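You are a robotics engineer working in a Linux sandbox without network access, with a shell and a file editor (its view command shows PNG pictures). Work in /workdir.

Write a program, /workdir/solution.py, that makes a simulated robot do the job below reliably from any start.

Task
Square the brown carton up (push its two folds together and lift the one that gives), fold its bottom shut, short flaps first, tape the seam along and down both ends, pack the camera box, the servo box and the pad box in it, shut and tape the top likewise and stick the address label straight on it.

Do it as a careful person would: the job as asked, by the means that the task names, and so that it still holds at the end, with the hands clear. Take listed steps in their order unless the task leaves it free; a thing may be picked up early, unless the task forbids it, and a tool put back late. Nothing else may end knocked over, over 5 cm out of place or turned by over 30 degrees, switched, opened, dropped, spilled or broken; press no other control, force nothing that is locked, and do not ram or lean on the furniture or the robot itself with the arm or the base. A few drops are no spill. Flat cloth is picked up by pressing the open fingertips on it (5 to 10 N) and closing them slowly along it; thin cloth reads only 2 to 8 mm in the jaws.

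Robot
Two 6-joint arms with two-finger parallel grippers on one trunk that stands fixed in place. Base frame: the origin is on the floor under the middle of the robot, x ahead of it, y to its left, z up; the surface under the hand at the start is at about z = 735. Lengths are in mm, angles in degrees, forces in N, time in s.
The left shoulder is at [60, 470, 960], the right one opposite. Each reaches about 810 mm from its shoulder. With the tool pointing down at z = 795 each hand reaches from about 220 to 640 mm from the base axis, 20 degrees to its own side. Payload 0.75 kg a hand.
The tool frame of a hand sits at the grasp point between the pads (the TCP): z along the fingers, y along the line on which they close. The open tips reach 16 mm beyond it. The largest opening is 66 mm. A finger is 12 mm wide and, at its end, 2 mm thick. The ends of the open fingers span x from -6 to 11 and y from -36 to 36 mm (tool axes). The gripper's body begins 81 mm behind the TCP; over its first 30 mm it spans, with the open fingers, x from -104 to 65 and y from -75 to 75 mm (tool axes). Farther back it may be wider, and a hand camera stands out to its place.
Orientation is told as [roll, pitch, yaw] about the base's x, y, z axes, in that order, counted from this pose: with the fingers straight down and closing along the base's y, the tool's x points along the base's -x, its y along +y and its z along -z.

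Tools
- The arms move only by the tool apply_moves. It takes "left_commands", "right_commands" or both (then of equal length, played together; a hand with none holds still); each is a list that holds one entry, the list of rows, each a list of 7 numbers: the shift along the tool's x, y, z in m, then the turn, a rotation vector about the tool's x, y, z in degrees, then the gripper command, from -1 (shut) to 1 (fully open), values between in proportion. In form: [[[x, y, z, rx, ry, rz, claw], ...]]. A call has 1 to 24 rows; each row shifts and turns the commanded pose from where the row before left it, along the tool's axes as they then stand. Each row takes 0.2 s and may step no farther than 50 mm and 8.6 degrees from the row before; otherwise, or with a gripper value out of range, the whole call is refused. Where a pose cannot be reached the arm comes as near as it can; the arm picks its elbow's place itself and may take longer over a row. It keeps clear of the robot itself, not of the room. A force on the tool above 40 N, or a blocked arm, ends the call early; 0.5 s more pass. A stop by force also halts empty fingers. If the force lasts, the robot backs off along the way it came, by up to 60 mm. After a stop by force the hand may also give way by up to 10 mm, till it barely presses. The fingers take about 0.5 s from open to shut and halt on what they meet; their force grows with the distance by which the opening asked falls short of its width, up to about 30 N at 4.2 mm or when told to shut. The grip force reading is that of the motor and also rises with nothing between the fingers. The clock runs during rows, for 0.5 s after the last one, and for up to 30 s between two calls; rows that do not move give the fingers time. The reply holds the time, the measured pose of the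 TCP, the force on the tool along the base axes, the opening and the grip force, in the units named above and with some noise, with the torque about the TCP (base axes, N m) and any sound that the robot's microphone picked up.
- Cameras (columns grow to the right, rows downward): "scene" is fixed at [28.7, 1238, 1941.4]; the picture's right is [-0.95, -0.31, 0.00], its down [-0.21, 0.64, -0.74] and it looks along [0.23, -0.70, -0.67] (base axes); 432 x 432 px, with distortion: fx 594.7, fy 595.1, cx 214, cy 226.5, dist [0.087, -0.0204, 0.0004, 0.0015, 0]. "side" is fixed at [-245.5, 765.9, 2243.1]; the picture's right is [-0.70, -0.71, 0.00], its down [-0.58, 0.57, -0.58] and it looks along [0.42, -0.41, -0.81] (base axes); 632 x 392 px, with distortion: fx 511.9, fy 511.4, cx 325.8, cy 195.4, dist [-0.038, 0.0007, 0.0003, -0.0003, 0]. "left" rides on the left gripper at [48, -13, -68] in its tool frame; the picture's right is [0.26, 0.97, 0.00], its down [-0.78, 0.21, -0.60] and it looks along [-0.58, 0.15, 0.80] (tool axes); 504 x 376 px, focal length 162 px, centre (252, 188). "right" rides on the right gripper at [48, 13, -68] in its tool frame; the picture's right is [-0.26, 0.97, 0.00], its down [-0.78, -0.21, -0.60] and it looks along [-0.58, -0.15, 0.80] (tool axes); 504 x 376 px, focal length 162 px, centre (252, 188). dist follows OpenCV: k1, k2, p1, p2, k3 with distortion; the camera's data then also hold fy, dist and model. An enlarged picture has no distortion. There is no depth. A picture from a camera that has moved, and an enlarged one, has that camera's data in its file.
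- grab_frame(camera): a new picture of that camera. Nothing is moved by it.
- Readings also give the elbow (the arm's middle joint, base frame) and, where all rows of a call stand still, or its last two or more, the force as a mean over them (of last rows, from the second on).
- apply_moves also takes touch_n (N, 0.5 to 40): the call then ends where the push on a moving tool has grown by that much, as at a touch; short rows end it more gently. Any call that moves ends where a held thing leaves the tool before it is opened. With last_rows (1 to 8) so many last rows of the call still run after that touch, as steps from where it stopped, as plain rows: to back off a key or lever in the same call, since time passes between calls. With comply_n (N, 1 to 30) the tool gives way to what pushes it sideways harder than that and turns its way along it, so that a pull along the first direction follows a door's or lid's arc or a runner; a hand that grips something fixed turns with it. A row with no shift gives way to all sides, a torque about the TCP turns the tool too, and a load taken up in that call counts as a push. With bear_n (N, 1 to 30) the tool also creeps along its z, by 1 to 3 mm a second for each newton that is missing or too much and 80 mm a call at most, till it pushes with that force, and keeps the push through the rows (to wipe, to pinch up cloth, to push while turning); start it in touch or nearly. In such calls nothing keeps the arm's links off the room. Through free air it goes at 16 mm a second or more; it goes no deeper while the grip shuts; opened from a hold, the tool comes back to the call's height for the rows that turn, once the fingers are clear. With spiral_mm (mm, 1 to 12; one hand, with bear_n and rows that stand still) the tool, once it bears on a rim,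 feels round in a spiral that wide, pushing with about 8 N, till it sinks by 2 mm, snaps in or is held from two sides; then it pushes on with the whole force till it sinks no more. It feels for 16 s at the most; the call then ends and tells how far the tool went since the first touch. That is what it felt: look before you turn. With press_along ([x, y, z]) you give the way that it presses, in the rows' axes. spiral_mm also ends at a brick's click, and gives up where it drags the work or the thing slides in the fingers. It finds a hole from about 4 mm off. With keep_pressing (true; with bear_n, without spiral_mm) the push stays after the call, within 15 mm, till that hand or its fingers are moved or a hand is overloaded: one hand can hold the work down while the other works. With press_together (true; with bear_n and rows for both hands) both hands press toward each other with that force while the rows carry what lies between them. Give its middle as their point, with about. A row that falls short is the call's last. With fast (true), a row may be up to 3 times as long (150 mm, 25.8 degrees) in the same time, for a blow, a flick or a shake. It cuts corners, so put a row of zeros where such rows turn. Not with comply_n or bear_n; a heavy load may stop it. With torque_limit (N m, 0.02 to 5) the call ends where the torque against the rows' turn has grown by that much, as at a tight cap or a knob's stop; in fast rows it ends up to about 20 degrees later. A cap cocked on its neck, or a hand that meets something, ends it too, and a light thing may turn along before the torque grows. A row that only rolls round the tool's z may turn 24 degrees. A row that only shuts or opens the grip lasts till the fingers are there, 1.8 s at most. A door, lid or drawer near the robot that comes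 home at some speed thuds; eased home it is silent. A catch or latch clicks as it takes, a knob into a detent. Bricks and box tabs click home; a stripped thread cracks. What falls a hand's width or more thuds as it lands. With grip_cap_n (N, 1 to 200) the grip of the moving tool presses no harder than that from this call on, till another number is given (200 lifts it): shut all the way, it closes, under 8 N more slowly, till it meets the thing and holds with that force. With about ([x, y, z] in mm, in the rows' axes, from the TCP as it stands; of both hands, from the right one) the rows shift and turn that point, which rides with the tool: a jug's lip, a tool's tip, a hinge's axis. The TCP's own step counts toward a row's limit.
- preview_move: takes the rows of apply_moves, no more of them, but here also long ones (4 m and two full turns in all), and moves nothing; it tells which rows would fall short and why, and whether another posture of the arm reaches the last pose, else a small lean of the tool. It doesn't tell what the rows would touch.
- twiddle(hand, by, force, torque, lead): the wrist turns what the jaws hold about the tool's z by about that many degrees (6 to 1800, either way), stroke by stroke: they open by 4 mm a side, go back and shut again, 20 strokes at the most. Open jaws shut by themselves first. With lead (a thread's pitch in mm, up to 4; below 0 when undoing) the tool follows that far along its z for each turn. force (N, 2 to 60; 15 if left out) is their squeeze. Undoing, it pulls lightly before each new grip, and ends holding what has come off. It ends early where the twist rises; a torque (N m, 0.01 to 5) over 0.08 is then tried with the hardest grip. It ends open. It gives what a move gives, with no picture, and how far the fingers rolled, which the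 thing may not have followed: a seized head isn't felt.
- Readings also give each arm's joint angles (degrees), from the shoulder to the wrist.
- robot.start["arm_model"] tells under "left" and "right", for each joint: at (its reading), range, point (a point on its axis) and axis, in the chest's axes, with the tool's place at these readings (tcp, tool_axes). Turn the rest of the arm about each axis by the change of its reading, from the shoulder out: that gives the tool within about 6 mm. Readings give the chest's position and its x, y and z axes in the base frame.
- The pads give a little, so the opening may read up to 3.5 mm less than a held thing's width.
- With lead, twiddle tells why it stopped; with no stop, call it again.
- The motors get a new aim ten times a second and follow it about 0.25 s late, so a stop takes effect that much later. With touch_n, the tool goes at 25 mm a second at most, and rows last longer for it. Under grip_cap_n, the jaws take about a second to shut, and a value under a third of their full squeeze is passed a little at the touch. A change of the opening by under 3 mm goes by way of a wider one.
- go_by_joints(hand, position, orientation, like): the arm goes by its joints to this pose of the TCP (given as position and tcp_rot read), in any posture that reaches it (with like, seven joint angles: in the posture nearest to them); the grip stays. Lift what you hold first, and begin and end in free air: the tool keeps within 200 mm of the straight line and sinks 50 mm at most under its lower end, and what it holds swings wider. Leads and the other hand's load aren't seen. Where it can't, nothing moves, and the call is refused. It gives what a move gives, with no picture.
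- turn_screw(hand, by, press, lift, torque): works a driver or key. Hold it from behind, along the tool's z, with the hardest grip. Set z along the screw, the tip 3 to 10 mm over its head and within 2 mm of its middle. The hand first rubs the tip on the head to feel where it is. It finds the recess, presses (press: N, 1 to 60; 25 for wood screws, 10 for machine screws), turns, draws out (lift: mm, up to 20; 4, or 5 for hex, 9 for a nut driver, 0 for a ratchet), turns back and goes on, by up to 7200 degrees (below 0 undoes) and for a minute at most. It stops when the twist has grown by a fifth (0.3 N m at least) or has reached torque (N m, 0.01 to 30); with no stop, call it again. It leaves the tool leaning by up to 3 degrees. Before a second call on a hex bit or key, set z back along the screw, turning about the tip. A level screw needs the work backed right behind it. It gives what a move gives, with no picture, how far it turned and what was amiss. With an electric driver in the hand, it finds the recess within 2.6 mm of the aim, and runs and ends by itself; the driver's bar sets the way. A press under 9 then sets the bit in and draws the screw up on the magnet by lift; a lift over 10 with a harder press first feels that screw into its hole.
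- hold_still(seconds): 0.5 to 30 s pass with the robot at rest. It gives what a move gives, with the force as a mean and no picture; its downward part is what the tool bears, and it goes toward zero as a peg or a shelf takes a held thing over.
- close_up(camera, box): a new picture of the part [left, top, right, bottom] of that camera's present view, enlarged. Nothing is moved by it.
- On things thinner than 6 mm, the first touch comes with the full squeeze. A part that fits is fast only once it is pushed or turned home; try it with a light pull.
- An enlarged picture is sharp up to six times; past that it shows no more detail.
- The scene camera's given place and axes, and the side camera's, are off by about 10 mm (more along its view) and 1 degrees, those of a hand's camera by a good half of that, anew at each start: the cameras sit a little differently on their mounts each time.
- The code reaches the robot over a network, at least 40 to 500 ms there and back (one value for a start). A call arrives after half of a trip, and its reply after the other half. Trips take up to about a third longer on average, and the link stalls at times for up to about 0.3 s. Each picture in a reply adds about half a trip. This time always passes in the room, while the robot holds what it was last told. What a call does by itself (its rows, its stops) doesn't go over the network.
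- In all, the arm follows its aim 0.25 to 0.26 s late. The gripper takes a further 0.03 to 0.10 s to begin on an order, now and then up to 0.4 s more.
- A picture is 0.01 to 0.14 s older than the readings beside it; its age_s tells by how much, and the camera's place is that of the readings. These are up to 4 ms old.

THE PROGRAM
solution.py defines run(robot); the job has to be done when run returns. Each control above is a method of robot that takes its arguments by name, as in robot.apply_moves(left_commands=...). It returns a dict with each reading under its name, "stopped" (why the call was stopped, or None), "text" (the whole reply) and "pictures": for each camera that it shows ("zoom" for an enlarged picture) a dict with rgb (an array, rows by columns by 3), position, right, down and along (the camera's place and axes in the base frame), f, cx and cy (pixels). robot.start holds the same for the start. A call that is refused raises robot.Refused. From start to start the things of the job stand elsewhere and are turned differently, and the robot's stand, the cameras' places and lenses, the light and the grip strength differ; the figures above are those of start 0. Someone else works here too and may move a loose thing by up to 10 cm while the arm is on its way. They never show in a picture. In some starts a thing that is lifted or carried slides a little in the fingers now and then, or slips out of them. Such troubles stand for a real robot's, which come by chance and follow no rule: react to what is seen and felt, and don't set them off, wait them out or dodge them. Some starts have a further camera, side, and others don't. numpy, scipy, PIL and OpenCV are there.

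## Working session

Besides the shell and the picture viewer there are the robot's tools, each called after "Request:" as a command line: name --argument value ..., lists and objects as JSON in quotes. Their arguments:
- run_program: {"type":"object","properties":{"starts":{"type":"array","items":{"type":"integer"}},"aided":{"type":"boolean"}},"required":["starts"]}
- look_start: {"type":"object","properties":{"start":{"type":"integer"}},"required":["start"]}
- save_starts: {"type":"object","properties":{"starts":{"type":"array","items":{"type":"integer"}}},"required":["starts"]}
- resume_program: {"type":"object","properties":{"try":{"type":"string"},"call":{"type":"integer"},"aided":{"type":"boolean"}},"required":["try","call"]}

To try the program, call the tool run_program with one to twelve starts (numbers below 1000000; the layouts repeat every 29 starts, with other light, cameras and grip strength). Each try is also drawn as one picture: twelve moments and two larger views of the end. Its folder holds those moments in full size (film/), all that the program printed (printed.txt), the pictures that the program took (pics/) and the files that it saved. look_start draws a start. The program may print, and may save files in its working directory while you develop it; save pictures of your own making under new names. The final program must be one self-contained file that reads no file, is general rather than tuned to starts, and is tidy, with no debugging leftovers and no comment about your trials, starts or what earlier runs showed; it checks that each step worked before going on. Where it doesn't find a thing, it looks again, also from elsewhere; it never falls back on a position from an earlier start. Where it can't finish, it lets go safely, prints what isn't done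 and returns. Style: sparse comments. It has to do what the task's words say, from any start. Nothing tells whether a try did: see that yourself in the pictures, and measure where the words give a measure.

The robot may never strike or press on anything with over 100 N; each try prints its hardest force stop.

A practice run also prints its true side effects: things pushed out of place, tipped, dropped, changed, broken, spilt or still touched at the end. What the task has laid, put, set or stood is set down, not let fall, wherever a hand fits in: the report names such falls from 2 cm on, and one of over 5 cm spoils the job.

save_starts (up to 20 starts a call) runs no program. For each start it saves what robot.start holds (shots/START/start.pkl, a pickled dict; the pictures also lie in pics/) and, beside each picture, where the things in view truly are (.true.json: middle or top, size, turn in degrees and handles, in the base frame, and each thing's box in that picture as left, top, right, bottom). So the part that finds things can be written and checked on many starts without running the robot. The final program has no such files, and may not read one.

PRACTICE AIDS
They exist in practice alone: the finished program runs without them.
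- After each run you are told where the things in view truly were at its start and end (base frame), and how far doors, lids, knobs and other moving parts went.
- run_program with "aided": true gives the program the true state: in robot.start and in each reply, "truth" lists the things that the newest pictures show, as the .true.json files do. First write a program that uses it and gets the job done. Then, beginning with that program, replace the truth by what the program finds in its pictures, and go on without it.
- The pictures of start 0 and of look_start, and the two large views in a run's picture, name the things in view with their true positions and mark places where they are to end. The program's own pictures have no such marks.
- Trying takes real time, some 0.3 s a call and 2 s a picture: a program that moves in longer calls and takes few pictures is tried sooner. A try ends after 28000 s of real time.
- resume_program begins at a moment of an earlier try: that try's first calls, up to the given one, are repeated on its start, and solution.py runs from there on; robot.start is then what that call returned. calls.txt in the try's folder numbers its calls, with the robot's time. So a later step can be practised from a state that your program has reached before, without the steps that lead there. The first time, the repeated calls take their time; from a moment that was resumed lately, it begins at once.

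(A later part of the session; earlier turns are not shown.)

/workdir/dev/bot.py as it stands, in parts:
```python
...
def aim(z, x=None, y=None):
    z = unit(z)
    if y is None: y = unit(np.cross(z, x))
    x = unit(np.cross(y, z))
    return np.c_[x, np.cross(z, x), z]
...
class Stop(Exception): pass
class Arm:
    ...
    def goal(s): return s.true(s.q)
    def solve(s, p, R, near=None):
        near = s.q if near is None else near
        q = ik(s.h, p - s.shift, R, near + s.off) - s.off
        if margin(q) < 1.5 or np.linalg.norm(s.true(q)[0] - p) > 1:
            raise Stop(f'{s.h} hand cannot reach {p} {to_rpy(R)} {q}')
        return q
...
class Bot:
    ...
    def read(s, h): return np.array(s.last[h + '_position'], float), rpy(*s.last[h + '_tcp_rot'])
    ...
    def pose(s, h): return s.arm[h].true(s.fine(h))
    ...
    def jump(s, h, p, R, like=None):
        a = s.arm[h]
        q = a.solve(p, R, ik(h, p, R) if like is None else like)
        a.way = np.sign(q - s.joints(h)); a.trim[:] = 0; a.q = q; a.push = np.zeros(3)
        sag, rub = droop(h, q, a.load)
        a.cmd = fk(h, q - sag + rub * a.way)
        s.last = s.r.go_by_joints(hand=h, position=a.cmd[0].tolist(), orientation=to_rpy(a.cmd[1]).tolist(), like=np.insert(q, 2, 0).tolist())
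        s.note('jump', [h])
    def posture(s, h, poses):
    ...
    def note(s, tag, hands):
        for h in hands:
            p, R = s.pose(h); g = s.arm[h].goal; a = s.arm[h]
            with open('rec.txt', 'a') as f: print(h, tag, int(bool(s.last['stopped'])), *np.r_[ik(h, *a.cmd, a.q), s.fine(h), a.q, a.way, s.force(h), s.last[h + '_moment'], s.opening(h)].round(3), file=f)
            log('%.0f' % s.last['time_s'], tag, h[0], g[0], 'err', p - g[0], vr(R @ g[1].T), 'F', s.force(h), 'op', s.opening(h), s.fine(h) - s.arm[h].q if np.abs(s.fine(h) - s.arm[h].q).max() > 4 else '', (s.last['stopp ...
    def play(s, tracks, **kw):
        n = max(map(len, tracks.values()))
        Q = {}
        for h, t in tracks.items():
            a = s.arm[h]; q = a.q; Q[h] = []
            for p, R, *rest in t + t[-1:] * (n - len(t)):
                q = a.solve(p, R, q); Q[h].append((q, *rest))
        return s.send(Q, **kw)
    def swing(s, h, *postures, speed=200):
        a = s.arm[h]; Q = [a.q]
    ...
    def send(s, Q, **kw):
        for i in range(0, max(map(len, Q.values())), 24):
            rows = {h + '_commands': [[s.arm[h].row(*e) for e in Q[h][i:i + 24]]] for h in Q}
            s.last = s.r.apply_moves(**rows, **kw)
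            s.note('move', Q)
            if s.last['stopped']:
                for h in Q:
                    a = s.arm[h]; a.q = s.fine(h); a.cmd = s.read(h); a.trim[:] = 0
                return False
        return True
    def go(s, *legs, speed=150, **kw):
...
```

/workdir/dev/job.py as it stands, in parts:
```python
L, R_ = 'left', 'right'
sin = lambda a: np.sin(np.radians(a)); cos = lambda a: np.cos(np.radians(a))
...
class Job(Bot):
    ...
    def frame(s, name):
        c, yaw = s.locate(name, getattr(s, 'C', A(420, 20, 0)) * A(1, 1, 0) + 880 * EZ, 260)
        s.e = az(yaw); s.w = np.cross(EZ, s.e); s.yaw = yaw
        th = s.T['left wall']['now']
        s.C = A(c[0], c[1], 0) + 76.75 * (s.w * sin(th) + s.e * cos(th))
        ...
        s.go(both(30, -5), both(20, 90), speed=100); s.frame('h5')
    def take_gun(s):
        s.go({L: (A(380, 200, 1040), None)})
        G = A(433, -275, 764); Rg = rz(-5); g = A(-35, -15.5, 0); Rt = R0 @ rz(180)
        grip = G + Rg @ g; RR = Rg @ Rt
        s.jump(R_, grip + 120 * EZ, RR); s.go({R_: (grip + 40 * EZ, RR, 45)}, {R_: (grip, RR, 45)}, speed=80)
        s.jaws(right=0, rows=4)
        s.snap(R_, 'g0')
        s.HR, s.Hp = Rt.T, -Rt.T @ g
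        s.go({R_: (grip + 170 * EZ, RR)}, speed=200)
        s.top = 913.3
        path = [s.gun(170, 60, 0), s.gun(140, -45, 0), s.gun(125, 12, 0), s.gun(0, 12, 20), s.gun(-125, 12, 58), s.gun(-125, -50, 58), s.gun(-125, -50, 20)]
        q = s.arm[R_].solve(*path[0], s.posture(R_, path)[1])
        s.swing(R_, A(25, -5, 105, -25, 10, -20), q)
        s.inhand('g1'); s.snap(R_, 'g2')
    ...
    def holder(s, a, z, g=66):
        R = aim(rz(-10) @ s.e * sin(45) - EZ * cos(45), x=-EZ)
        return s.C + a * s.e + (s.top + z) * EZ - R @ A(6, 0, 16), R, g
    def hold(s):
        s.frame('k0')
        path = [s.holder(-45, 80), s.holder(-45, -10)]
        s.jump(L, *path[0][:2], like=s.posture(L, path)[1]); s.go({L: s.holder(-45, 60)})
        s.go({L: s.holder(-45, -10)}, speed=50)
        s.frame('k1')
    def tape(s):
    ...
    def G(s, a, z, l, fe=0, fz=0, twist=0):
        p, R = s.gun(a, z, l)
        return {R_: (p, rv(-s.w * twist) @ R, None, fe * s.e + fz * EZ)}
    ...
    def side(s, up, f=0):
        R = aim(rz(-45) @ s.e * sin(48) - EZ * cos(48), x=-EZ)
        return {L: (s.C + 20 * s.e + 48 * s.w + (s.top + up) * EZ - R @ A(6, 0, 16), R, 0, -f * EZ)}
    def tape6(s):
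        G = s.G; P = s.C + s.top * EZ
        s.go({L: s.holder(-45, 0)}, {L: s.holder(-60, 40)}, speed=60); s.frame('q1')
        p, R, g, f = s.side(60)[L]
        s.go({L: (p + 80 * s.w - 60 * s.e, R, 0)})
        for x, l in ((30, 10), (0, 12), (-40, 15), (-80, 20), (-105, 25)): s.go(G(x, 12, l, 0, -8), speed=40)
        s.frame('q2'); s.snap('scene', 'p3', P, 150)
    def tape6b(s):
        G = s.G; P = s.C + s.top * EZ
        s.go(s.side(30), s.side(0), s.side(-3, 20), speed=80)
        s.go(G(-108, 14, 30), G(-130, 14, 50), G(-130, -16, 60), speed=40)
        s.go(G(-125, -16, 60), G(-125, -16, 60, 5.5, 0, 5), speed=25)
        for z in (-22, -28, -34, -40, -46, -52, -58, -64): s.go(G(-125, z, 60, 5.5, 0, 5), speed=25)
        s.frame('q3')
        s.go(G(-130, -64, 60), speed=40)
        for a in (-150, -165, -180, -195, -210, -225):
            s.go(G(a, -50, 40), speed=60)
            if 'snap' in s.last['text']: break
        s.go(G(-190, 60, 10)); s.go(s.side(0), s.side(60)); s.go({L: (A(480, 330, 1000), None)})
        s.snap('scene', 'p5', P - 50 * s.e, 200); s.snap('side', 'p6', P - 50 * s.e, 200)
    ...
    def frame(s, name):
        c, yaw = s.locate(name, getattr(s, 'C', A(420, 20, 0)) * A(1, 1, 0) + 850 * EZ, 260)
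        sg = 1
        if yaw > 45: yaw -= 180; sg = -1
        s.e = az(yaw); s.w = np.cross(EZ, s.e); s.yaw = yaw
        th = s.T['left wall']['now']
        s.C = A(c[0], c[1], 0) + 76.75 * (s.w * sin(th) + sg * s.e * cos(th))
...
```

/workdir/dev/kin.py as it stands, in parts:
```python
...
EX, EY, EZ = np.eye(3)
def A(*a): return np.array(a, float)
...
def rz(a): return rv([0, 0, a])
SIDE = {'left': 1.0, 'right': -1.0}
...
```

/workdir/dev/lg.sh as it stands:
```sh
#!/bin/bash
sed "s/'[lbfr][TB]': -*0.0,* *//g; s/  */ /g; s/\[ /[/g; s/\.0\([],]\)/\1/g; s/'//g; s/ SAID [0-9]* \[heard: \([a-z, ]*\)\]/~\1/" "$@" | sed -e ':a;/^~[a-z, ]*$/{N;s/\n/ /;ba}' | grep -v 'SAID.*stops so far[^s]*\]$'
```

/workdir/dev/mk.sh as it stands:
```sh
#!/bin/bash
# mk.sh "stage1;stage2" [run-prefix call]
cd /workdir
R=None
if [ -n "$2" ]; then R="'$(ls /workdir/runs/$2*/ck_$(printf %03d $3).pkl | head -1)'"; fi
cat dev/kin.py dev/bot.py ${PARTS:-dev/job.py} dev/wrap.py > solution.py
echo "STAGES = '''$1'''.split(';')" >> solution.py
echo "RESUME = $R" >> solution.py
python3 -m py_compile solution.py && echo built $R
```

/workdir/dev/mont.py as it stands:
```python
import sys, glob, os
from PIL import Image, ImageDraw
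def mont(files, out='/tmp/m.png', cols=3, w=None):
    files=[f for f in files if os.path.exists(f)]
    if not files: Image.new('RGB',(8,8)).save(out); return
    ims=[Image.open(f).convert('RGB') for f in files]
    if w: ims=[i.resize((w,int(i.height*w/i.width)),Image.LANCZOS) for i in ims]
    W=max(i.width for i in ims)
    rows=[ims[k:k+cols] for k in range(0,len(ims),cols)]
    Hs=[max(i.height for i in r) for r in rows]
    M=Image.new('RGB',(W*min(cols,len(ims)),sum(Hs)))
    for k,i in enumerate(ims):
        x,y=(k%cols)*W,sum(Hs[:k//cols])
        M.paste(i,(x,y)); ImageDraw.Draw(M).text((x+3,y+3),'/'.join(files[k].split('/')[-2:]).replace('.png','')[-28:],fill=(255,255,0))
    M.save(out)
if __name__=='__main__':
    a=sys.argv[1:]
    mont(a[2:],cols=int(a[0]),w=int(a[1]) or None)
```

```bash
cd /workdir; d=$(ls -d runs/* | tail -1); dev/lg.sh $d/log.txt | sed 's/[lrfb][Bw]: [0-9.]*,* *//g' | cut -c1-170 | grep -v 'truth b[0-3]' | tail -n +7; python3 dev/mont.py 4 400 $d/b[245]p.png $d/h[01345].png
```

```text
399 move l [442.4 136.8 950. ] err [-0.1 0.7 -2. ] [0.2 0.1 0.1] F [-5.3 4.1 -2.2] op 41.2 
401 move l [390.9 5.7 940. ] err [-0.3 0.4 -1.9] [0.3 0.3 -0. ] F [-4.6 8.1 -2.6] op 41.2 
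405 move l [396.8 51.4 821.5] err [1. -0.7 -0.1] [-0.1 0.1 0.2] F [5.7 -7.6 -2.4] op 41.2 
407 move l [396.8 51.4 775.5] err [-0.5 1.1 -2.2] [-0.2 -0. 0.2] F [0.9 -2.4 0.4] op 41.2 
 truth b4p ([360, -65, 787], 147, 90) {bT: -44.9, fT: -48.6}
409 jaws l [396.8 51.4 775.5] err [-0.3 3.2 -4.6] [0.4 -0.1 0.1] F [-2.6 4.1 1.7] op 47.3 
414 move l [452.1 109.1 950. ] err [0.7 0.9 -0.9] [0. -0.1 -0. ] F [5.8 -6. 0.5] op 47.2 
 truth b5p ([360, -65, 787], 147, 90) {bT: -44.9, lT: -0.1, fT: -48.6, }
placed -27.05138192426979 42.8857410517682 757.0 -89.0 7
===== done pack(pad box,-30,41.5,-10) call 251
===== shorts2 call 251
 truth h0 ([360, -65, 787], 147, 90) {bT: -44.9, lT: -0.1, fT: -48.6, }
418 jump l [266.1 77.9 944.7] err [-0.7 0.1 0.2] [0. 0.2 -0.1] F [2.7 -4.3 0.4] op 47.2 
421 jump r [523.6 -94.1 944.1] err [-0.1 -0.9 -1. ] [-0.3 0.2 0. ] F [-9.5 -6.2 -2.3] op 0.1 
422 move r [523.6 -94.1 944.1] err [0.1 -0.9 -0.7] [-0.2 0.2 0.2] F [-6.4 -4.2 -2.6] op 0.1 
422 move l [266.1 77.9 944.7] err [-1.4 -0.5 0.3] [-0.2 -0.1 -0.1] F [3.2 -3.9 0. ] op 0.0 
423 move r [520. -90.5 904.4] err [-0.3 -1.2 4.3] [0.3 -0.3 0.2] F [3. 0.6 1.8] op 0.1 
423 move l [270.3 75.2 904.7] err [1.3 3.6 -2.8] [-0. -0.1 -0.1] F [0.3 -0.5 2.2] op 0.0 
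426 move r [464.3 -51.4 849.6] err [-1.1 -0. 5.4] [0.2 -0.5 -0.1] F [-0.1 0.2 7.1] op 0.1 
426 move l [327.3 38.2 849.7] err [2.6 -2.8 8.6] [-1.2 -0.8 0. ] F [0.9 -2.8 6.7] op 0.0 
 truth h1 ([363, -68, 787], 147, 90) {rT: 81, lT: 83.6, fT: -48.6, bT: -44.9, }
428 move r [471.8 -56.3 827.6] err [-5.1 3.2 2.3] [0.3 -0.2 0.4] F [-1.2 1.4 4.9] op 0.1 
428 move l [319.8 43.1 827.7] err [4.8 -2.1 7. ] [-1. -1. 0.2] F [4. -4.2 5.4] op 0.0 
 truth h2 ([363, -68, 787], 147, 90) {lT: 121.7, rT: 122.8, fT: -48.6, }
429 move r [476.9 -59.6 815.6] err [-4.5 6.2 3.2] [0.3 -0.2 0.2] F [-12. -6.9 4.8] op 0.1 
429 move l [314.8 46.3 815.7] err [5.2 -2.2 6.3] [-0.9 -0.9 0.1] F [3.7 -3.6 8.6] op 0.0 
 truth h3 ([363, -67, 787], 147, 90) {lT: 138.6, rT: 143.6, fT: -48.6}
431 move r [481.8 -63.1 807.6] err [-9.4 11.9 9.2] [1.1 0.4 1. ] F [1.1 8.4 8.2] op 0.1 
431 move l [309.7 49.6 807.7] err [11.7 -7. 11.8] [-1.9 -1.6 0.3] F [8.2 -6.2 16.4] op 0.0 
 truth h4 ([363, -67, 787], 147, 90) {lT: 138.8, rT: 142.5, fT: -48.6}
443 move r [474.2 -60.1 939.5] err [1.9 -0.6 3.2] [0.2 0.1 0.3] F [-1.6 -0.4 -3.5] op 0.1 
443 move l [316.4 45.2 939.7] err [-1.5 0.2 1.3] [0. -0.1 -0. ] F [-0.4 -0.4 -2.9] op 0.0 
 truth h5 ([359, -66, 787], 146, 90) {rT: 85.6, lT: 83.7, fT: -48.5, bT: -44.9, }
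===== done shorts2 call 267
```

View /tmp/m.png

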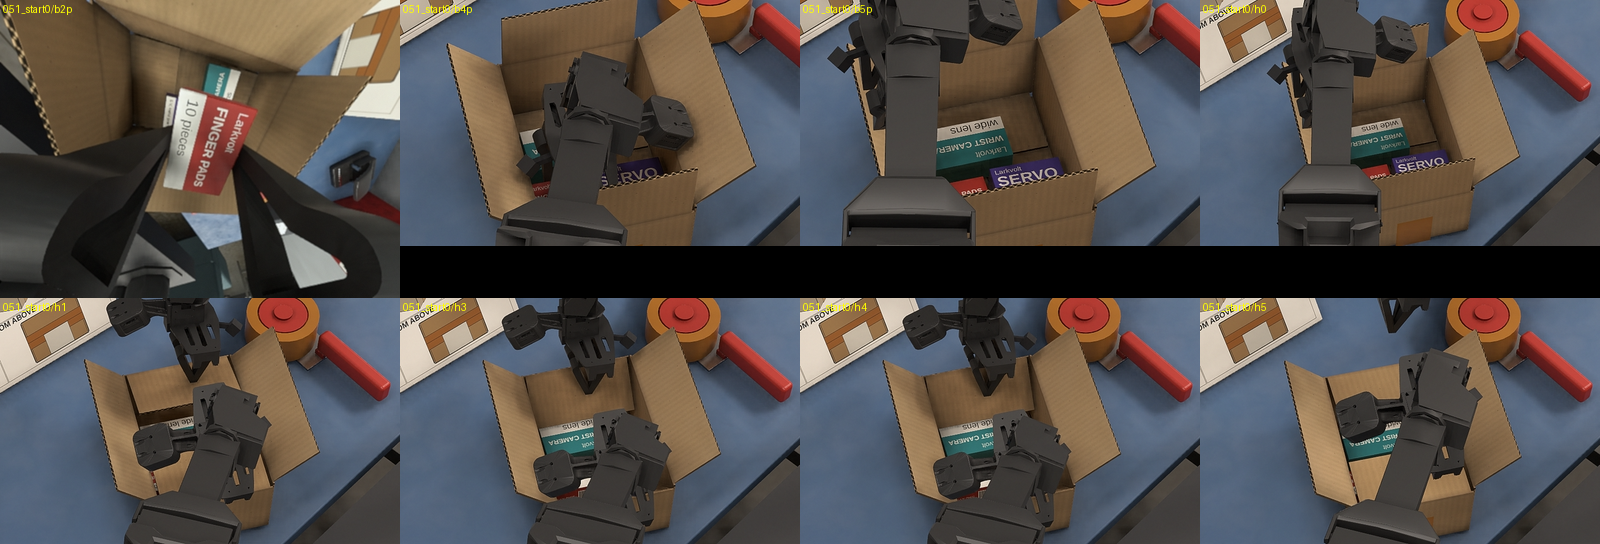

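```bash
cd /workdir; python3 - <<'E'
s=open('dev/job.py').read()
s+='''    def longs2(s, top=837.5):
        s.frame('l0')
        C, e, w = s.C + top * EZ, s.e, s.w
        def tip(h, th, r=55):
            i = -w * SIDE[h]; R = aim((rz(50) @ i if h == L else rz(-20) @ i) * sin(50 if h == L else 30) - EZ * cos(50 if h == L else 30), x=EZ * SIDE[h] * -1)
            P = C - 76.75 * i + r * (i * sin(th) + EZ * cos(th)) + 2 * (EZ * sin(th) - i * cos(th))
            return P - R @ A(0, 0, 16), R, 0
        both = lambda a, r=55: {h: tip(h, a, r) for h in SIDE}
        s.go({h: (s.arm[h].goal[0] + 20 * EZ + 100 * SIDE[h] * w, None) for h in SIDE})
        for h in SIDE:
            poses = [(tip(h, -70, 95)[0] + 70 * EZ, tip(h, 0)[1]), tip(h, -70, 85), tip(h, 92)]
            s.jump(h, *poses[0], like=s.posture(h, poses)[1])
        s.go(both(-70, 90)); s.go(both(-65, 65), speed=60); s.frame('l1')
        for k, t in enumerate((-30, 0, 20, 45, 70, 92)):
            s.go(both(t - 12), both(t), speed=60); s.frame('l1%d' % k)
            if k == 3 and s.T['front top flap']['now'] < 20: raise Stop('jam')
        s.last = s.r.hold_still(seconds=5)
        s.go(both(60), both(0, 80), speed=100); s.frame('l2')
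'''
open('dev/job.py','w').write(s)
E
dev/mk.sh "longs2" 051 267
```

```text
built '/workdir/runs/051_start0/ck_267.pkl'
```

Request:
resume_program --try "051_start0" --call 267 --aided true

```text
start 0: the program ran to its end; ended at 473 s after 22 calls; force stops 0; side effects: none; picture: runs/052_start0/film.png
truly, at the start (base frame, mm): brown carton middle [361.0, 96.0, 737.0], turned -94.0 degrees; camera box middle [613.0, 236.0, 752.0], turned 89.0 degrees; brown carton inside top [317.0, 99.0, 813.0], turned -94.0 degrees; servo box middle [523.0, 282.0, 755.0], turned -104.0 degrees; pad box middle [439.0, 391.0, 751.0], turned 6.0 degrees; address label middle [498.0, -450.0, 810.0], turned -100.0 degrees; ball of twine middle [435.0, 520.0, 770.0], turned -90.0 degrees; brown carton back bottom flap middle [261.0, -47.0, 746.0], turned to 0.0 degrees (shut 90.0, open 0.0); brown carton back wall middle [350.0, -54.0, 746.0], turned to 178.0 degrees (shut 90.0, open 0.0); brown carton left wall middle [364.0, 131.0, 743.0], turned to 2.0 degrees (shut 90.0, open 0.0); brown carton left top flap middle [449.0, 124.0, 743.0], turned to 0.0 degrees (shut 90.0, open 0.0); brown carton back top flap middle [438.0, -61.0, 746.0], turned to 0.0 degrees (shut 90.0, open 0.0); brown carton front bottom flap middle [273.0, 103.0, 737.0], turned to 0.0 degrees (shut 90.0, open 0.0); brown carton left bottom flap middle [279.0, 137.0, 743.0], turned to 0.0 degrees (shut 90.0, open 0.0); brown carton front top flap middle [450.0, 89.0, 737.0], turned to 0.0 degrees (shut 90.0, open 0.0); red tape gun middle [433.0, -275.0, 764.0], turned -5.0 degrees
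truly, at the end (base frame, mm): brown carton middle [366.0, -60.0, 787.0], turned 146.0 degrees; camera box middle [450.0, 0.0, 759.0], turned 57.0 degrees; brown carton inside top [408.0, 4.0, 743.0], turned 146.0 degrees; servo box middle [366.0, -10.0, 761.0], turned -124.0 degrees; pad box middle [409.0, 52.0, 757.0], turned -122.0 degrees; address label middle [498.0, -450.0, 810.0], turned -100.0 degrees; brown carton back top flap middle [433.0, 43.0, 862.0], turned to 52.0 degrees (shut 90.0, open 0.0); brown carton front top flap middle [381.0, -37.0, 864.0], turned to 46.4 degrees (shut 90.0, open 0.0); brown carton right top flap middle [347.0, 45.0, 836.0], turned to 87.5 degrees (shut 90.0, open 0.0); brown carton back wall middle [450.0, 68.0, 787.0], turned to 90.6 degrees (shut 90.0, open 0.0); brown carton left top flap middle [469.0, -37.0, 836.0], turned to 87.1 degrees (shut 90.0, open 0.0); brown carton right wall middle [315.0, 66.0, 787.0], turned to 89.4 degrees (shut 90.0, open 0.0); brown carton back bottom flap middle [429.0, 37.0, 737.0], turned to 90.0 degrees (shut 90.0, open 0.0); brown carton left wall middle [501.0, -58.0, 787.0], turned to 89.4 degrees (shut 90.0, open 0.0); brown carton front bottom flap middle [387.0, -29.0, 737.0], turned to 90.0 degrees (shut 90.0, open 0.0); brown carton right bottom flap middle [347.0, 45.0, 740.0], turned to 89.7 degrees (shut 90.0, open 0.0)
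truly, parts that move: brown carton back bottom flap turns from 90 (shut) to 0 (open) degrees: 0 at the start, 0 to 90 on the way, 90 at the end; brown carton back wall turns from 90 (shut) to 0 (open) degrees: 178 at the start, 90.6 to 178 on the way, 90.6 at the end; brown carton left wall turns from 90 (shut) to 0 (open) degrees: 2 at the start, 2 to 89.4 on the way, 89.4 at the end; brown carton left top flap turns from 90 (shut) to 0 (open) degrees: 0 at the start, -0.1 to 138.8 on the way, 87.1 at the end; brown carton back top flap turns from 90 (shut) to 0 (open) degrees: 0 at the start, -44.9 to 90.3 on the way, 52 at the end; brown carton front bottom flap turns from 90 (shut) to 0 (open) degrees: 0 at the start, 0 to 90.1 on the way, 90 at the end; brown carton left bottom flap turns from 90 (shut) to 0 (open) degrees: 0 at the start, 0 to 89.8 on the way, 89.7 at the end; brown carton front top flap turns from 90 (shut) to 0 (open) degrees: 0 at the start, -48.6 to 83.2 on the way, 46.4 at the end
```

```bash
cd /workdir; d=$(ls -d runs/* | tail -1); dev/lg.sh $d/log.txt | sed 's/[lrfb][Bw]: [0-9.]*,* *//g' | cut -c1-170 ; python3 dev/mont.py 4 400 $d/l1.png $d/l1[15].png $d/l2.png
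```

```text
===== longs2 call 267
 truth l0 ([360, -65, 787], 146, 90) {rT: 85.6, lT: 83.7, fT: -48.5, bT: -44.9, }
445 move l [372.4 128.1 959.7] err [0.1 -0.9 1.6] [-0. 0. -0.] F [3.8 -4.4 1.2] op 0.0 
445 move r [418.2 -143. 959.5] err [-0.7 1.7 -1.2] [0.2 -0.4 -0.1] F [6. 4.4 -0.2] op 0.1 
449 jump l [491.3 149.6 948.4] err [-0.3 1.2 -1.6] [0.1 0.4 0. ] F [-0.1 -0.4 1.9] op 0.0 
451 jump r [301.8 -143.3 952. ] err [0.2 0.1 0.4] [0.2 -0.2 0.3] F [3. 3.8 0.4] op 0.1 
452 move l [488.7 145.7 876.7] err [1.2 1.5 0.2] [-0.1 -0.3 -0.2] F [0.8 0.6 1.6] op 0.0 
452 move r [304.4 -139.4 880.3] err [-3.6 -0.2 2.6] [0.3 -0.1 0.2] F [0. 0.8 2.2] op 0.1 
454 move l [474.4 124.5 873.4] err [0.1 2.2 -2.4] [0.3 0.3 -0.3] F [2.2 -0.4 0.6] op 0.0 
454 move r [318.7 -118.3 877. ] err [-1.7 -1.4 -0.6] [-0. 0.1 0.2] F [-3. -3.5 0.3] op 0.1 
 truth l1 ([360, -65, 787], 146, 90) {bT: -44.9, fT: -48.5, rT: 85.6, lT: 83.7, }
456 move l [457.3 99.2 894.4] err [0.4 2.9 -5.1] [0.5 0.3 0.4] F [0.7 1.2 -3.9] op 0.0 
456 move r [335.7 -93. 898. ] err [-0.9 -2.9 -1.7] [-0.4 0.3 -0. ] F [-3.1 -5.9 -0.7] op 0.1 
 truth l10 ([361, -65, 787], 147, 90) {bT: -21.9, fT: -22.3, rT: 85.5, lT: 83.7, }
458 move l [442.1 76.7 902.8] err [3.7 2.5 0.1] [0.2 -0.1 0.7] F [1.8 2.1 -2.5] op 0.0 
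458 move r [351. -70.4 906.4] err [-1.2 -3.1 -1.8] [-0.5 0.2 -0. ] F [-2.5 -6.6 -0.3] op 0.1 
 truth l11 ([365, -62, 787], 147, 90) {bT: 4, fT: -2.8, rT: 85.5, lT: 83.6, }
459 move l [431.5 61. 900.2] err [5.4 4.5 3.2] [-0.3 -0. 0.6] F [-1.4 4. 1.3] op 0.0 
459 move r [361.5 -54.7 903.7] err [-1. -2.3 -1.8] [-0.4 0.2 0.1] F [-4.9 -7.2 1.4] op 0.1 
 truth l12 ([365, -62, 787], 147, 90) {bT: 19.9, fT: 15.8, rT: 85.5, lT: 83.7, }
461 move l [420. 43.9 888.1] err [7.6 4.6 2.9] [0. -0.4 0.8] F [-2. 8.3 3.7] op 0.0 
461 move r [373. -37.7 891.7] err [-0.3 -1. -0.1] [-0.3 0.1 0.1] F [-5. -6.7 1.9] op 0.1 
 truth l13 ([366, -60, 787], 147, 90) {fT: 38.3, bT: 46, rT: 87.1, lT: 86.3, }
463 move l [412.5 32.7 868.5] err [9.1 3.7 4.4] [-0.4 -0.7 0.8] F [-1.2 6.8 4.9] op 0.0 
463 move r [380.6 -26.5 872. ] err [0.9 0.1 2.4] [-0.1 0. 0.1] F [-5.2 -8.3 5.4] op 0.1 
 truth l14 ([366, -60, 787], 146, 90) {fT: 61.3, bT: 71.2, rT: 88.7, lT: 88.3, }
464 move l [410.2 29.4 847.9] err [3.1 -4. 10.3] [-1. -0.9 0.1] F [0. 0.9 5.4] op 0.0 
464 move r [382.8 -23.1 851.4] err [2.9 2.2 7.5] [0.9 -0.6 -0.2] F [-2.4 -2.4 6.3] op 0.1 
 truth l15 ([366, -60, 787], 146, 90) {fT: 82, bT: 89, rT: 89.6, lT: 89.6, }
473 move l [442.1 76.7 927.8] err [0.5 -1.6 1.1] [0.2 -0.1 0.2] F [-0.6 0.3 -2.6] op 0.0 
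473 move r [351. -70.4 931.4] err [1.8 1.6 0.9] [-0. 0.1 -0. ] F [2.3 4.1 -0.9] op 0.1 
 truth l2 ([366, -60, 787], 146, 90) {bT: 52, fT: 46.4, rT: 87.5, lT: 87.1, }
===== done longs2 call 289
```

View /tmp/m.png

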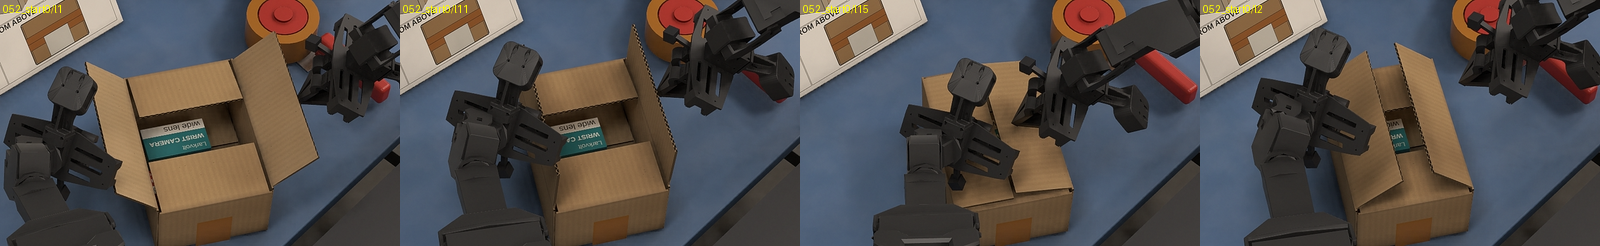

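```bash
cd /workdir; python3 - <<'E'
s=open('dev/job.py').read()
s=s.replace("def take_gun(s):\n        s.go({L: (A(380, 200, 1040), None)})","def take_gun(s, top=913.3):\n        s.go({L: (A(380, 200, 1040), None), R_: (A(350, -200, 1000), None)})")
s=s.replace("        s.top = 913.3\n","        s.top = top\n").replace("s.jump(R_, grip + 120 * EZ, RR); s.go({R_: (grip + 40 * EZ, RR, 45)}","s.jump(R_, grip + 150 * EZ, RR); s.go({R_: (grip + 40 * EZ, RR, 45)}")
s=s.replace("for z in (-22, -28, -34, -40, -46, -52, -58, -64): s.go","for z in (-22, -28, -34, -40, -46, -52): s.go").replace("s.go(G(-130, -64, 60), speed=40)","s.go(G(-130, -52, 60), speed=40)")
s=s.replace("""        s.go({L: s.holder(-45, -10)}, speed=50)
""","""        s.go({L: s.holder(-45, 10)}, speed=50)
""")
open('dev/job.py','w').write(s)
E
dev/mk.sh "take_gun(839.3);hold;tape5;tape6;tape6b" 052 289
```

```text
built '/workdir/runs/052_start0/ck_289.pkl'
```

Request:
resume_program --try "052_start0" --call 289 --aided true

```text
start 0: the program ran to its end; ended at 594 s after 72 calls; force stops 0; side effects: pk gun is still touched; pk gun does not stay where it was left; picture: runs/053_start0/film.png
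truly, at the start (base frame, mm): brown carton middle [361.0, 96.0, 737.0], turned -94.0 degrees; camera box middle [613.0, 236.0, 752.0], turned 89.0 degrees; brown carton inside top [317.0, 99.0, 813.0], turned -94.0 degrees; servo box middle [523.0, 282.0, 755.0], turned -104.0 degrees; pad box middle [439.0, 391.0, 751.0], turned 6.0 degrees; address label middle [498.0, -450.0, 810.0], turned -100.0 degrees; ball of twine middle [435.0, 520.0, 770.0], turned -90.0 degrees; brown carton back bottom flap middle [261.0, -47.0, 746.0], turned to 0.0 degrees (shut 90.0, open 0.0); brown carton back wall middle [350.0, -54.0, 746.0], turned to 178.0 degrees (shut 90.0, open 0.0); brown carton left wall middle [364.0, 131.0, 743.0], turned to 2.0 degrees (shut 90.0, open 0.0); brown carton left top flap middle [449.0, 124.0, 743.0], turned to 0.0 degrees (shut 90.0, open 0.0); brown carton back top flap middle [438.0, -61.0, 746.0], turned to 0.0 degrees (shut 90.0, open 0.0); brown carton front bottom flap middle [273.0, 103.0, 737.0], turned to 0.0 degrees (shut 90.0, open 0.0); brown carton left bottom flap middle [279.0, 137.0, 743.0], turned to 0.0 degrees (shut 90.0, open 0.0); brown carton front top flap middle [450.0, 89.0, 737.0], turned to 0.0 degrees (shut 90.0, open 0.0); red tape gun middle [433.0, -275.0, 764.0], turned -5.0 degrees
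truly, at the end (base frame, mm): brown carton middle [367.0, -39.0, 787.0], turned 147.0 degrees; camera box middle [450.0, 22.0, 759.0], turned 58.0 degrees; servo box middle [367.0, 10.0, 761.0], turned -123.0 degrees; pad box middle [409.0, 74.0, 757.0], turned -122.0 degrees; address label middle [498.0, -450.0, 810.0], turned -100.0 degrees; red tape gun middle [315.0, 64.0, 1049.0], turned -53.0 degrees; brown carton right top flap middle [346.0, 66.0, 834.0], turned to 90.0 degrees (shut 90.0, open 0.0); ball of twine middle [435.0, 520.0, 770.0], turned -90.0 degrees; brown carton front top flap middle [387.0, -7.0, 838.0], turned to 90.3 degrees (shut 90.0, open 0.0); brown carton back top flap middle [428.0, 59.0, 838.0], turned to 90.3 degrees (shut 90.0, open 0.0); brown carton back wall middle [449.0, 91.0, 787.0], turned to 90.6 degrees (shut 90.0, open 0.0); brown carton right wall middle [314.0, 87.0, 787.0], turned to 89.4 degrees (shut 90.0, open 0.0); brown carton left top flap middle [469.0, -14.0, 834.0], turned to 90.0 degrees (shut 90.0, open 0.0); brown carton right bottom flap middle [346.0, 66.0, 740.0], turned to 89.7 degrees (shut 90.0, open 0.0); brown carton back bottom flap middle [428.0, 59.0, 737.0], turned to 90.0 degrees (shut 90.0, open 0.0); brown carton front bottom flap middle [387.0, -7.0, 737.0], turned to 90.0 degrees (shut 90.0, open 0.0)
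truly, parts that move: brown carton back bottom flap turns from 90 (shut) to 0 (open) degrees: 0 at the start, 0 to 90.1 on the way, 90 at the end; brown carton back wall turns from 90 (shut) to 0 (open) degrees: 178 at the start, 90.6 to 178 on the way, 90.6 at the end; brown carton left wall turns from 90 (shut) to 0 (open) degrees: 2 at the start, 2 to 89.4 on the way, 89.4 at the end; brown carton left top flap turns from 90 (shut) to 0 (open) degrees: 0 at the start, 0 to 91.6 on the way, 90 at the end; brown carton back top flap turns from 90 (shut) to 0 (open) degrees: 0 at the start, -44.9 to 90.4 on the way, 90.3 at the end; brown carton front bottom flap turns from 90 (shut) to 0 (open) degrees: 0 at the start, 0 to 90.1 on the way, 90 at the end; brown carton left bottom flap turns from 90 (shut) to 0 (open) degrees: 0 at the start, 0 to 89.8 on the way, 89.7 at the end; brown carton front top flap turns from 90 (shut) to 0 (open) degrees: 0 at the start, -48.5 to 90.4 on the way, 90.3 at the end
```

```bash
cd /workdir; d=$(ls -d runs/* | tail -1); dev/lg.sh $d/log.txt | sed 's/[lrfb][Bw]: [0-9.]*,* *//g; s/\] \[[-0-9. ]*\] F/] F/' | cut -c1-130 ; python3 dev/mont.py 4 400 $d/k1.png $d/q[0123].png $d/p[356].png
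```

```text
===== take_gun(839.3) call 289
475 move l [380. 200. 1040.] err [-1.4 -0.8 -0.5] F [3.9 -2.2 0.9] op 0.0 
475 move r [350. -200. 1000.] err [0.4 1.1 0.9] F [3.9 3.7 -0.7] op 0.1 
476 jump r [396.8 -287.4 914. ] err [-0.3 -0.3 0.3] F [-3.9 -1.8 -0.2] op 0.1 
479 move r [396.8 -287.4 764. ] err [0.4 -1.5 -0.5] F [0.3 0.5 0.8] op 45.5 
481 jaws r [396.8 -287.4 764. ] err [0.2 -1.5 -1. ] F [-0.3 -0.3 6.3] op 21.6 
 truth g0 ([366, -59, 787], 147, 90) {bT: 52.1, rT: 87.5, fT: 45.9, lT: 87.1, }
483 move r [396.8 -287.4 934. ] err [-1.9 -2.6 -4.3] F [-0.2 -0.4 -6.2] op 21.6 
489 move r [579.7 -200. 1134.6] err [2.1 -2. -9.7] F [-4.6 -3.4 -4.6] op 21.6 
490 move r [577. -109.7 1076.3] err [0.4 -0.1 -10. ] F [-6. -2.2 -3.6] op 21.6 
 truth g1 ([366, -59, 787], 147, 90) {bT: 52.1, rT: 87.5, lT: 87.1, fT: 45.9, }
inhand [-0. 1. 0.] [39.1 -16.3 -2. ] twist -0.2 90
 truth g2 ([366, -59, 787], 147, 90) {bT: 52.1, rT: 87.5, lT: 87.1, fT: 45.9, }
===== done take_gun(839.3) call 299
===== hold call 299
 truth k0 ([366, -59, 787], 147, 90) {bT: 52.1, rT: 87.5, lT: 87.1, fT: 45.9, }
494 jump l [364.2 35.1 934.9] err [0.5 -0.6 0.4] F [-1.6 3.9 1.5] op 0.0 
496 move l [364.2 35.1 914.9] err [-0.2 -1.2 -1.7] F [0.4 -0.7 1.9] op 66.0 
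498 move l [364.2 35.1 864.9] err [0.2 -4.5 7.2] F [0.2 -0.6 6.6] op 66.0 
 truth k1 ([366, -59, 787], 147, 90) {rT: 88.8, fT: 70, bT: 73.6, lT: 88.6, }
===== done hold call 304
===== tape5 call 304
501 move l [364.2 35.1 851.9] err [-2.6 -2.7 4.6] F [-2.5 3.9 31.3] op 66.0 
 truth q0 ([366, -59, 787], 147, 90) {rT: 90, fT: 90.3, bT: 90.3, lT: 90, }
503 move r [634.1 -138.4 937.8] err [1.2 -1.1 -3.3] F [-6.9 -1.1 -2.3] op 21.6 
 truth p0 ([366, -59, 787], 147, 90) {rT: 90, fT: 90.3, bT: 90.3, lT: 90, }
inhand [-0. 1.4 0. ] [39.3 -15. -1.9] twist -0.1 90
505 move r [622.6 -130.7 937.3] err [0.6 0.4 3.4] F [7.1 2.4 -7.8] op 21.6 
~rip 507 move r [614.2 -125.3 937.3] err [0.7 -1.8 0.9] F [9.1 0. -6.1] op 22.8 
 truth q0 ([366, -59, 787], 147, 90) {rT: 90, fT: 90.3, bT: 90.3, lT: 90, }
~rip 508 move r [614.2 -125.3 944.3] err [-0.5 -0.9 -0.3] F [8.9 -1.4 -8.7] op 22.8 
510 move r [614.2 -125.3 951.3] err [-1.1 -0.4 -1.2] F [9.1 -1.2 -8. ] op 22.9 
511 move r [614.2 -125.3 958.3] err [-1.2 -0.3 -0.2] F [10.8 0.1 -8. ] op 22.9 
512 move r [614.2 -125.3 965.3] err [-1.6 0.1 -2.1] F [9.4 -0.8 -8. ] op 22.9 
~rip 513 move r [614.2 -125.3 972.3] err [-1.8 0. 0.1] F [8.4 -1.3 -7.6] op 23.4 
514 move r [615.9 -126.4 972.3] err [-1.3 -0.5 2.4] F [-3.5 -1.9 -5. ] op 21.9 
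 truth q0 ([366, -59, 787], 147, 90) {rT: 90, fT: 90.3, bT: 90.3, lT: 90, }
519 move r [525.2 -67.5 1038.6] err [0.8 -2.2 -1.1] F [5.5 3. -6.3] op 21.6 
 truth p1 ([366, -59, 787], 147, 90) {rT: 90, fT: 90.3, bT: 90.3, lT: 90, }
~rip 521 move r [525.2 -67.5 1032.6] err [-0.2 -0.7 1.3] F [-0.3 -1.8 7.9] op 21.6 
523 move r [511.5 -58.6 1033.7] err [1.5 -1.1 1.5] F [5. 3. 1.] op 21.6 
~rip 524 move r [497.8 -49.7 1034.5] err [0.9 -2.1 1.1] F [5. 2.4 0.1] op 21.6 
525 move r [484. -40.7 1035.1] err [1.3 -1.4 1.4] F [5.2 2.6 1.9] op 21.6 
~rip 527 move r [470.2 -31.8 1035.5] err [0.7 -2.4 1.1] F [4.4 2. 0.8] op 21.6 
 truth p2 ([366, -59, 787], 147, 90) {rT: 91.6, fT: 90.4, bT: 90.4, lT: 91.6, }
 truth q0 ([366, -59, 787], 147, 90) {rT: 91.6, fT: 90.4, bT: 90.4, lT: 91.6, }
===== done tape5 call 327
===== tape6 call 327
531 move l [351.6 43.3 894.9] err [-0.8 -0.7 -1.2] F [2.3 -3.2 -2.2] op 66.0 
 truth q1 ([366, -59, 787], 147, 90) {rT: 91.5, bT: 90.4, fT: 90.4, lT: 91.3, }
533 move l [441.7 142.6 914.5] err [-71.5 -79.4 -16.9] F [1.3 -3.6 -2.1] op 0.0 [26.6 -2.6 7. 62.6 43.2 -25.9] REACH
~rip 535 move r [435.5 -9.2 1035.7] err [1.4 -1. 1.7] F [4.4 3.4 1.3] op 21.6 
~rip 536 move r [404.9 10.6 1035.7] err [0.2 -2.8 1.7] F [4.4 2.2 0.3] op 21.6 
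~rip, rip 538 move r [363.3 37.7 1035.2] err [2.9 -4.9 1.8] F [0.1 -4.5 0.7] op 21.6 
~rip 541 move r [316.3 68.1 1033.3] err [52.3 -30.1 3. ] F [8.2 -21.3 8.9] op 21.5 [-5.3 -0.2 0.2 2. -0.9 1.5] 
 SAID 335 [heard: rip, stops so far: 1, stopped in row 6 (right hand): the arm was blocked (hand on the other arm); the commanded 
543 move r [282.2 90.3 1030. ] err [89.1 -47.6 4.6] F [1.4 2.3 2.2] op 21.6 [-9.7 -0.7 0.7 -0.9 -0.8 5.5] stopped in row 6 (right 
 truth q2 ([366, -59, 787], 147, 90) {rT: 90.4, bT: 90.3, fT: 90.3, lT: 90.3, }
 truth p3 ([366, -59, 787], 147, 90) {rT: 90.4, bT: 90.3, fT: 90.3, lT: 90.2, }
===== done tape6 call 337
===== tape6b call 337
 SAID 338 [heard: rip, rip, stops so far: 2, stopped in row 9 (right hand): the arm was blocked (hand on the other arm); the comma
546 move l [448.4 42.9 851.5] err [-10.6 -46. 7.3] F [-0.8 2.8 -0.2] op 0.0 [14.3 -0.4 -2.3 84.4 38.5 -48.7] stopped in row 9 (rig
 SAID 339 [heard: rip, stops so far: 3, stopped in row 13 (right hand): the arm was blocked (hand on the other arm); the commanded
549 move r [213.4 135. 1001.6] err [230. -142.5 35.1] F [1.4 0.9 -2.9] op 21.6 [-27. -8.3 6.8 -7.6 3.9 25.7] stopped in row 13 (ri
 SAID 340 [stops so far: 4, stopped in row 23 (right hand): the arm was blocked (hand on the other arm); the commanded pose is now
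555 move r [347. 52.5 1001.7] err [81.2 -58.2 33.2] F [-0.1 0.3 0.1] op 21.6 [-9.4 -3. -0.1 0.5 -0.9 1.2] stopped in row 23 (right
 SAID 341 [stops so far: 5, stopped in row 23 (right hand): the arm was blocked; the commanded pose is now the measured one]
560 move r [333.1 56.6 996.5] err [86.6 -60.1 39.3] F [1.2 1.9 -2.8] op 21.6 [-9.9 -3.4 -0.2 0.3 -1.4 -0.6] stopped in row 23 (rig
 SAID 342 [heard: snap, stops so far: 6, stopped in row 23 (right hand): the arm was blocked; the commanded pose is now the measur
565 move r [326.4 58.9 994. ] err [86.7 -58.6 40.9] F [1.1 0.5 -1.8] op 21.6 [-9.7 -3.2 -0.5 0.9 -2.1 -2.3] stopped in row 23 (rig
570 move r [320.9 62.2 990.3] err [86.2 -58.1 45.6] F [15. -17. 10.3] op 21.9 [-9.7 -3.6 -0.4 0.4 -2.3 -3.3] REACH
571 move r [228.7 124.1 945.8] err [178.5 -119.5 90. ] F [15.1 -17.7 10.9] op 21.8 [-19.3 -10.3 5.8 -0.9 -6.5 1.4] REACH
572 move r [186.4 152.5 925.4] err [220.9 -147.7 110.3] F [14.6 -17.8 11. ] op 21.8 [-23.2 -14.1 10.7 -2. -9.8 4.3] REACH
573 move r [186.4 152.5 919.4] err [220.9 -147.5 116.3] F [15. -16.7 9.5] op 21.8 [-23.2 -14.9 10.7 -1.6 -9.3 3.7] 
574 move r [186.4 152.5 913.4] err [220.9 -147.4 122.3] F [15.9 -17.6 11.5] op 21.8 [-23.2 -15.7 10.9 -1.3 -8.8 3.1] REACH
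575 move r [186.4 152.5 907.4] err [221. -147.2 128.3] F [15. -17. 10.8] op 21.8 [-23.2 -16.5 11. -1. -8.3 2.6] REACH
 truth q3 ([364, -59, 787], 146, 90) {bT: 90.3, lT: 90, fT: 90.3, rT: 90, }
576 move r [184. 158.4 907.4] err [223.4 -153. 128.3] F [15.7 -16.5 10.3] op 21.8 [-23.8 -17.4 13.2 -3.3 -8.6 -0.3] REACH
578 move r [208.4 141.9 950. ] err [176.1 -142.2 113.3] F [12.6 -3.5 -4.5] op 23.3 [-19.8 -17.6 13. -2.5 -6. -3.2] 
579 move r [196. 150.3 950. ] err [190.3 -145.8 113. ] F [10.1 -15. 3.5] op 23.4 [-20.9 -17.2 13.4 -3.3 -7.1 -2.6] 
580 move r [183.6 158.7 950. ] err [205.2 -149.8 113.2] F [10.4 -17.6 3.7] op 23.7 [-22. -17.4 13.8 -3.5 -7.1 -2.5] 
581 move r [171.1 167.1 950. ] err [220.6 -153. 113.6] F [10.9 -19.3 4. ] op 23.8 [-23.1 -17.4 14.1 -3.8 -7.2 -2.4] 
 SAID 355 [stops so far: 7, stopped in row 2 (right hand): the arm was blocked; the commanded pose is now the measured one]
583 move r [158.7 175.5 950. ] err [239.8 -159.2 113. ] F [1.4 1.2 -0.1] op 22.9 [-24.7 -17.4 14.6 -4.5 -7.6 -1.9] stopped in row 
 SAID 356 [stops so far: 8, stopped in row 10 (right hand): the arm was blocked; the commanded pose is now the measured one]
585 move r [174.3 165.2 962.6] err [225. -150.4 98.6] F [0.6 -0.2 -1.2] op 22.5 [-23.5 -15. 12.7 -4.3 -7.1 -2.1] stopped in row 10
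 SAID 357 [stops so far: 9, stopped in row 7 (right hand): the arm was blocked; the commanded pose is now the measured one]
588 move r [252. 112.6 1083.7] err [22.6 -15.9 31.9] F [-2.2 7. 10.5] op 31.9 [-2.2 -2.5 0.3 -1.7 -2.2 -12.7] stopped in row 7 (ri
591 move l [448.2 41.4 914.5] err [-5.6 -0.9 8.2] F [0.8 -0.5 -1.9] op 0.0 [0.2 -1.7 2.8 6.4 -1.3 -1.2] 
594 move l [480. 330. 1000.] err [-19.6 3.3 -5.2] F [0.4 -0.5 -2.4] op 0.0 [-1.6 -2.7 6.7 4.5 -0.7 -1.8] 
 truth p5 ([367, -39, 787], 147, 90) {rT: 90, fT: 90.3, bT: 90.3, lT: 90, }
 truth p6 ([367, -39, 787], 147, 90) {rT: 90, fT: 90.3, bT: 90.3, lT: 90, }
===== done tape6b call 361
```

View /tmp/m.png

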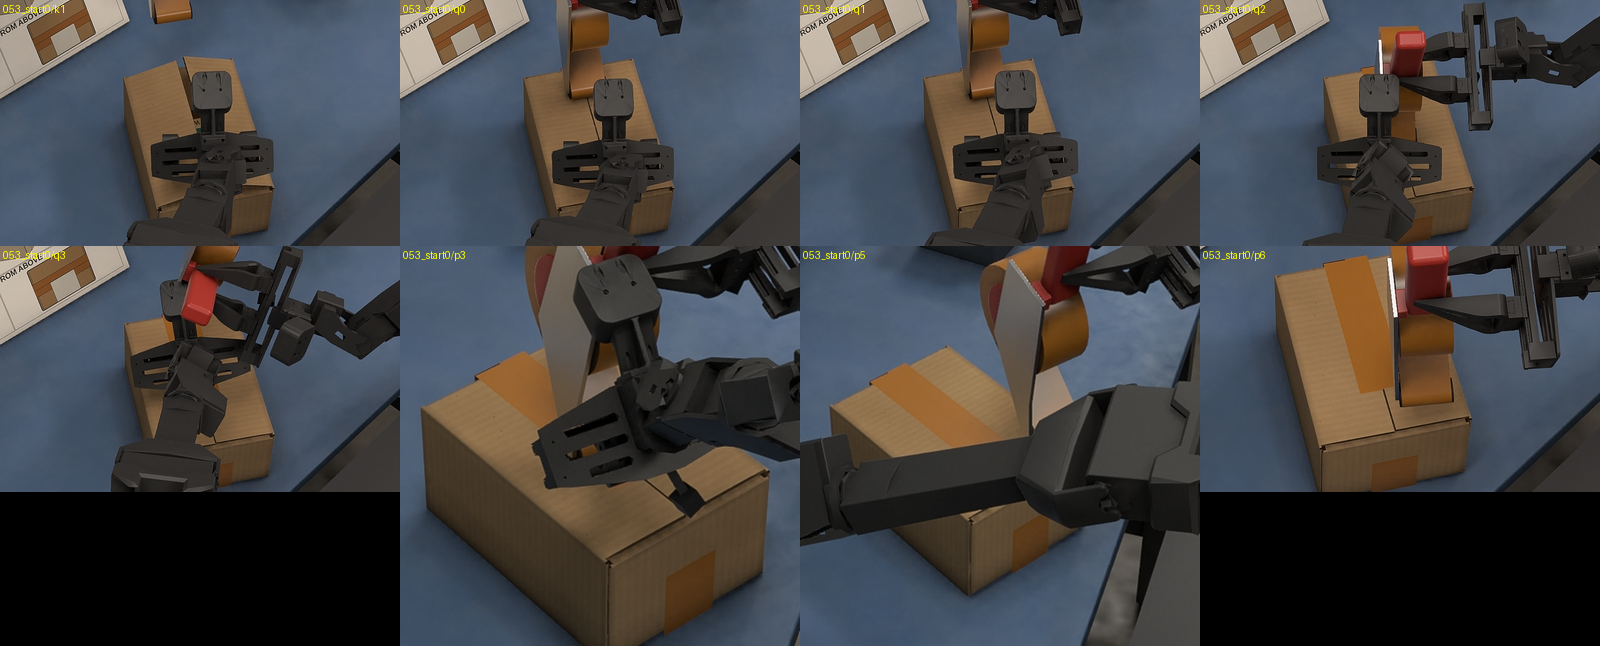

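```bash
cd /workdir; python3 - <<'E'
s=open('dev/job.py').read()
s=s.replace("R = aim(rz(-10) @ s.e * sin(45) - EZ * cos(45), x=-EZ)","R = aim(rz(-10) @ s.e * sin(27) - EZ * cos(27), x=-EZ)")
s=s.replace("R = aim(rz(-45) @ s.e * sin(48) - EZ * cos(48), x=-EZ)","R = aim(rz(-75) @ s.e * sin(32) - EZ * cos(32), x=-EZ)")
s=s.replace("s.go({L: (p + 80 * s.w - 60 * s.e, R, 0)})","s.go({L: (p + 70 * s.w - 40 * s.e, R, 0)})")
open('dev/job.py','w').write(s)
s=open('dev/bot.py').read()
s=s.replace("""        Q = {}
        for h, t in tracks.items():
            a = s.arm[h]; q = a.q; Q[h] = []
            for p, R, *rest in t + t[-1:] * (n - len(t)):
                q = a.solve(p, R, q); Q[h].append((q, *rest))
        return s.send(Q, **kw)""","""        Q = {h: [] for h in tracks}; q0 = {h: s.arm[h].q for h in tracks}
        for i in range(n):
            row = {h: t[min(i, len(t) - 1)] for h, t in tracks.items()}
            q1 = {h: s.arm[h].solve(*row[h][:2], q0[h]) for h in row}
            k = int(max(np.abs(q1[h] - q0[h]).max() for h in row) / 10) + 1
            for h in row: Q[h] += [(q0[h] + (q1[h] - q0[h]) * j / k, *row[h][2:]) for j in range(1, k + 1)]
            q0 = q1
        return s.send(Q, **kw)""")
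s=s.replace("""            s.note('move', Q)
""","""            s.note('move', Q)
            if not kw and (s.last['stopped'] or max(np.linalg.norm(s.pose(h)[0] - s.arm[h].goal[0]) for h in Q) > 35): raise Stop('off track')
""")
open('dev/bot.py','w').write(s)
E
dev/mk.sh "hold;tape5;tape6;tape6b;put_gun" 053 299
```

```text
built '/workdir/runs/053_start0/ck_299.pkl'
```

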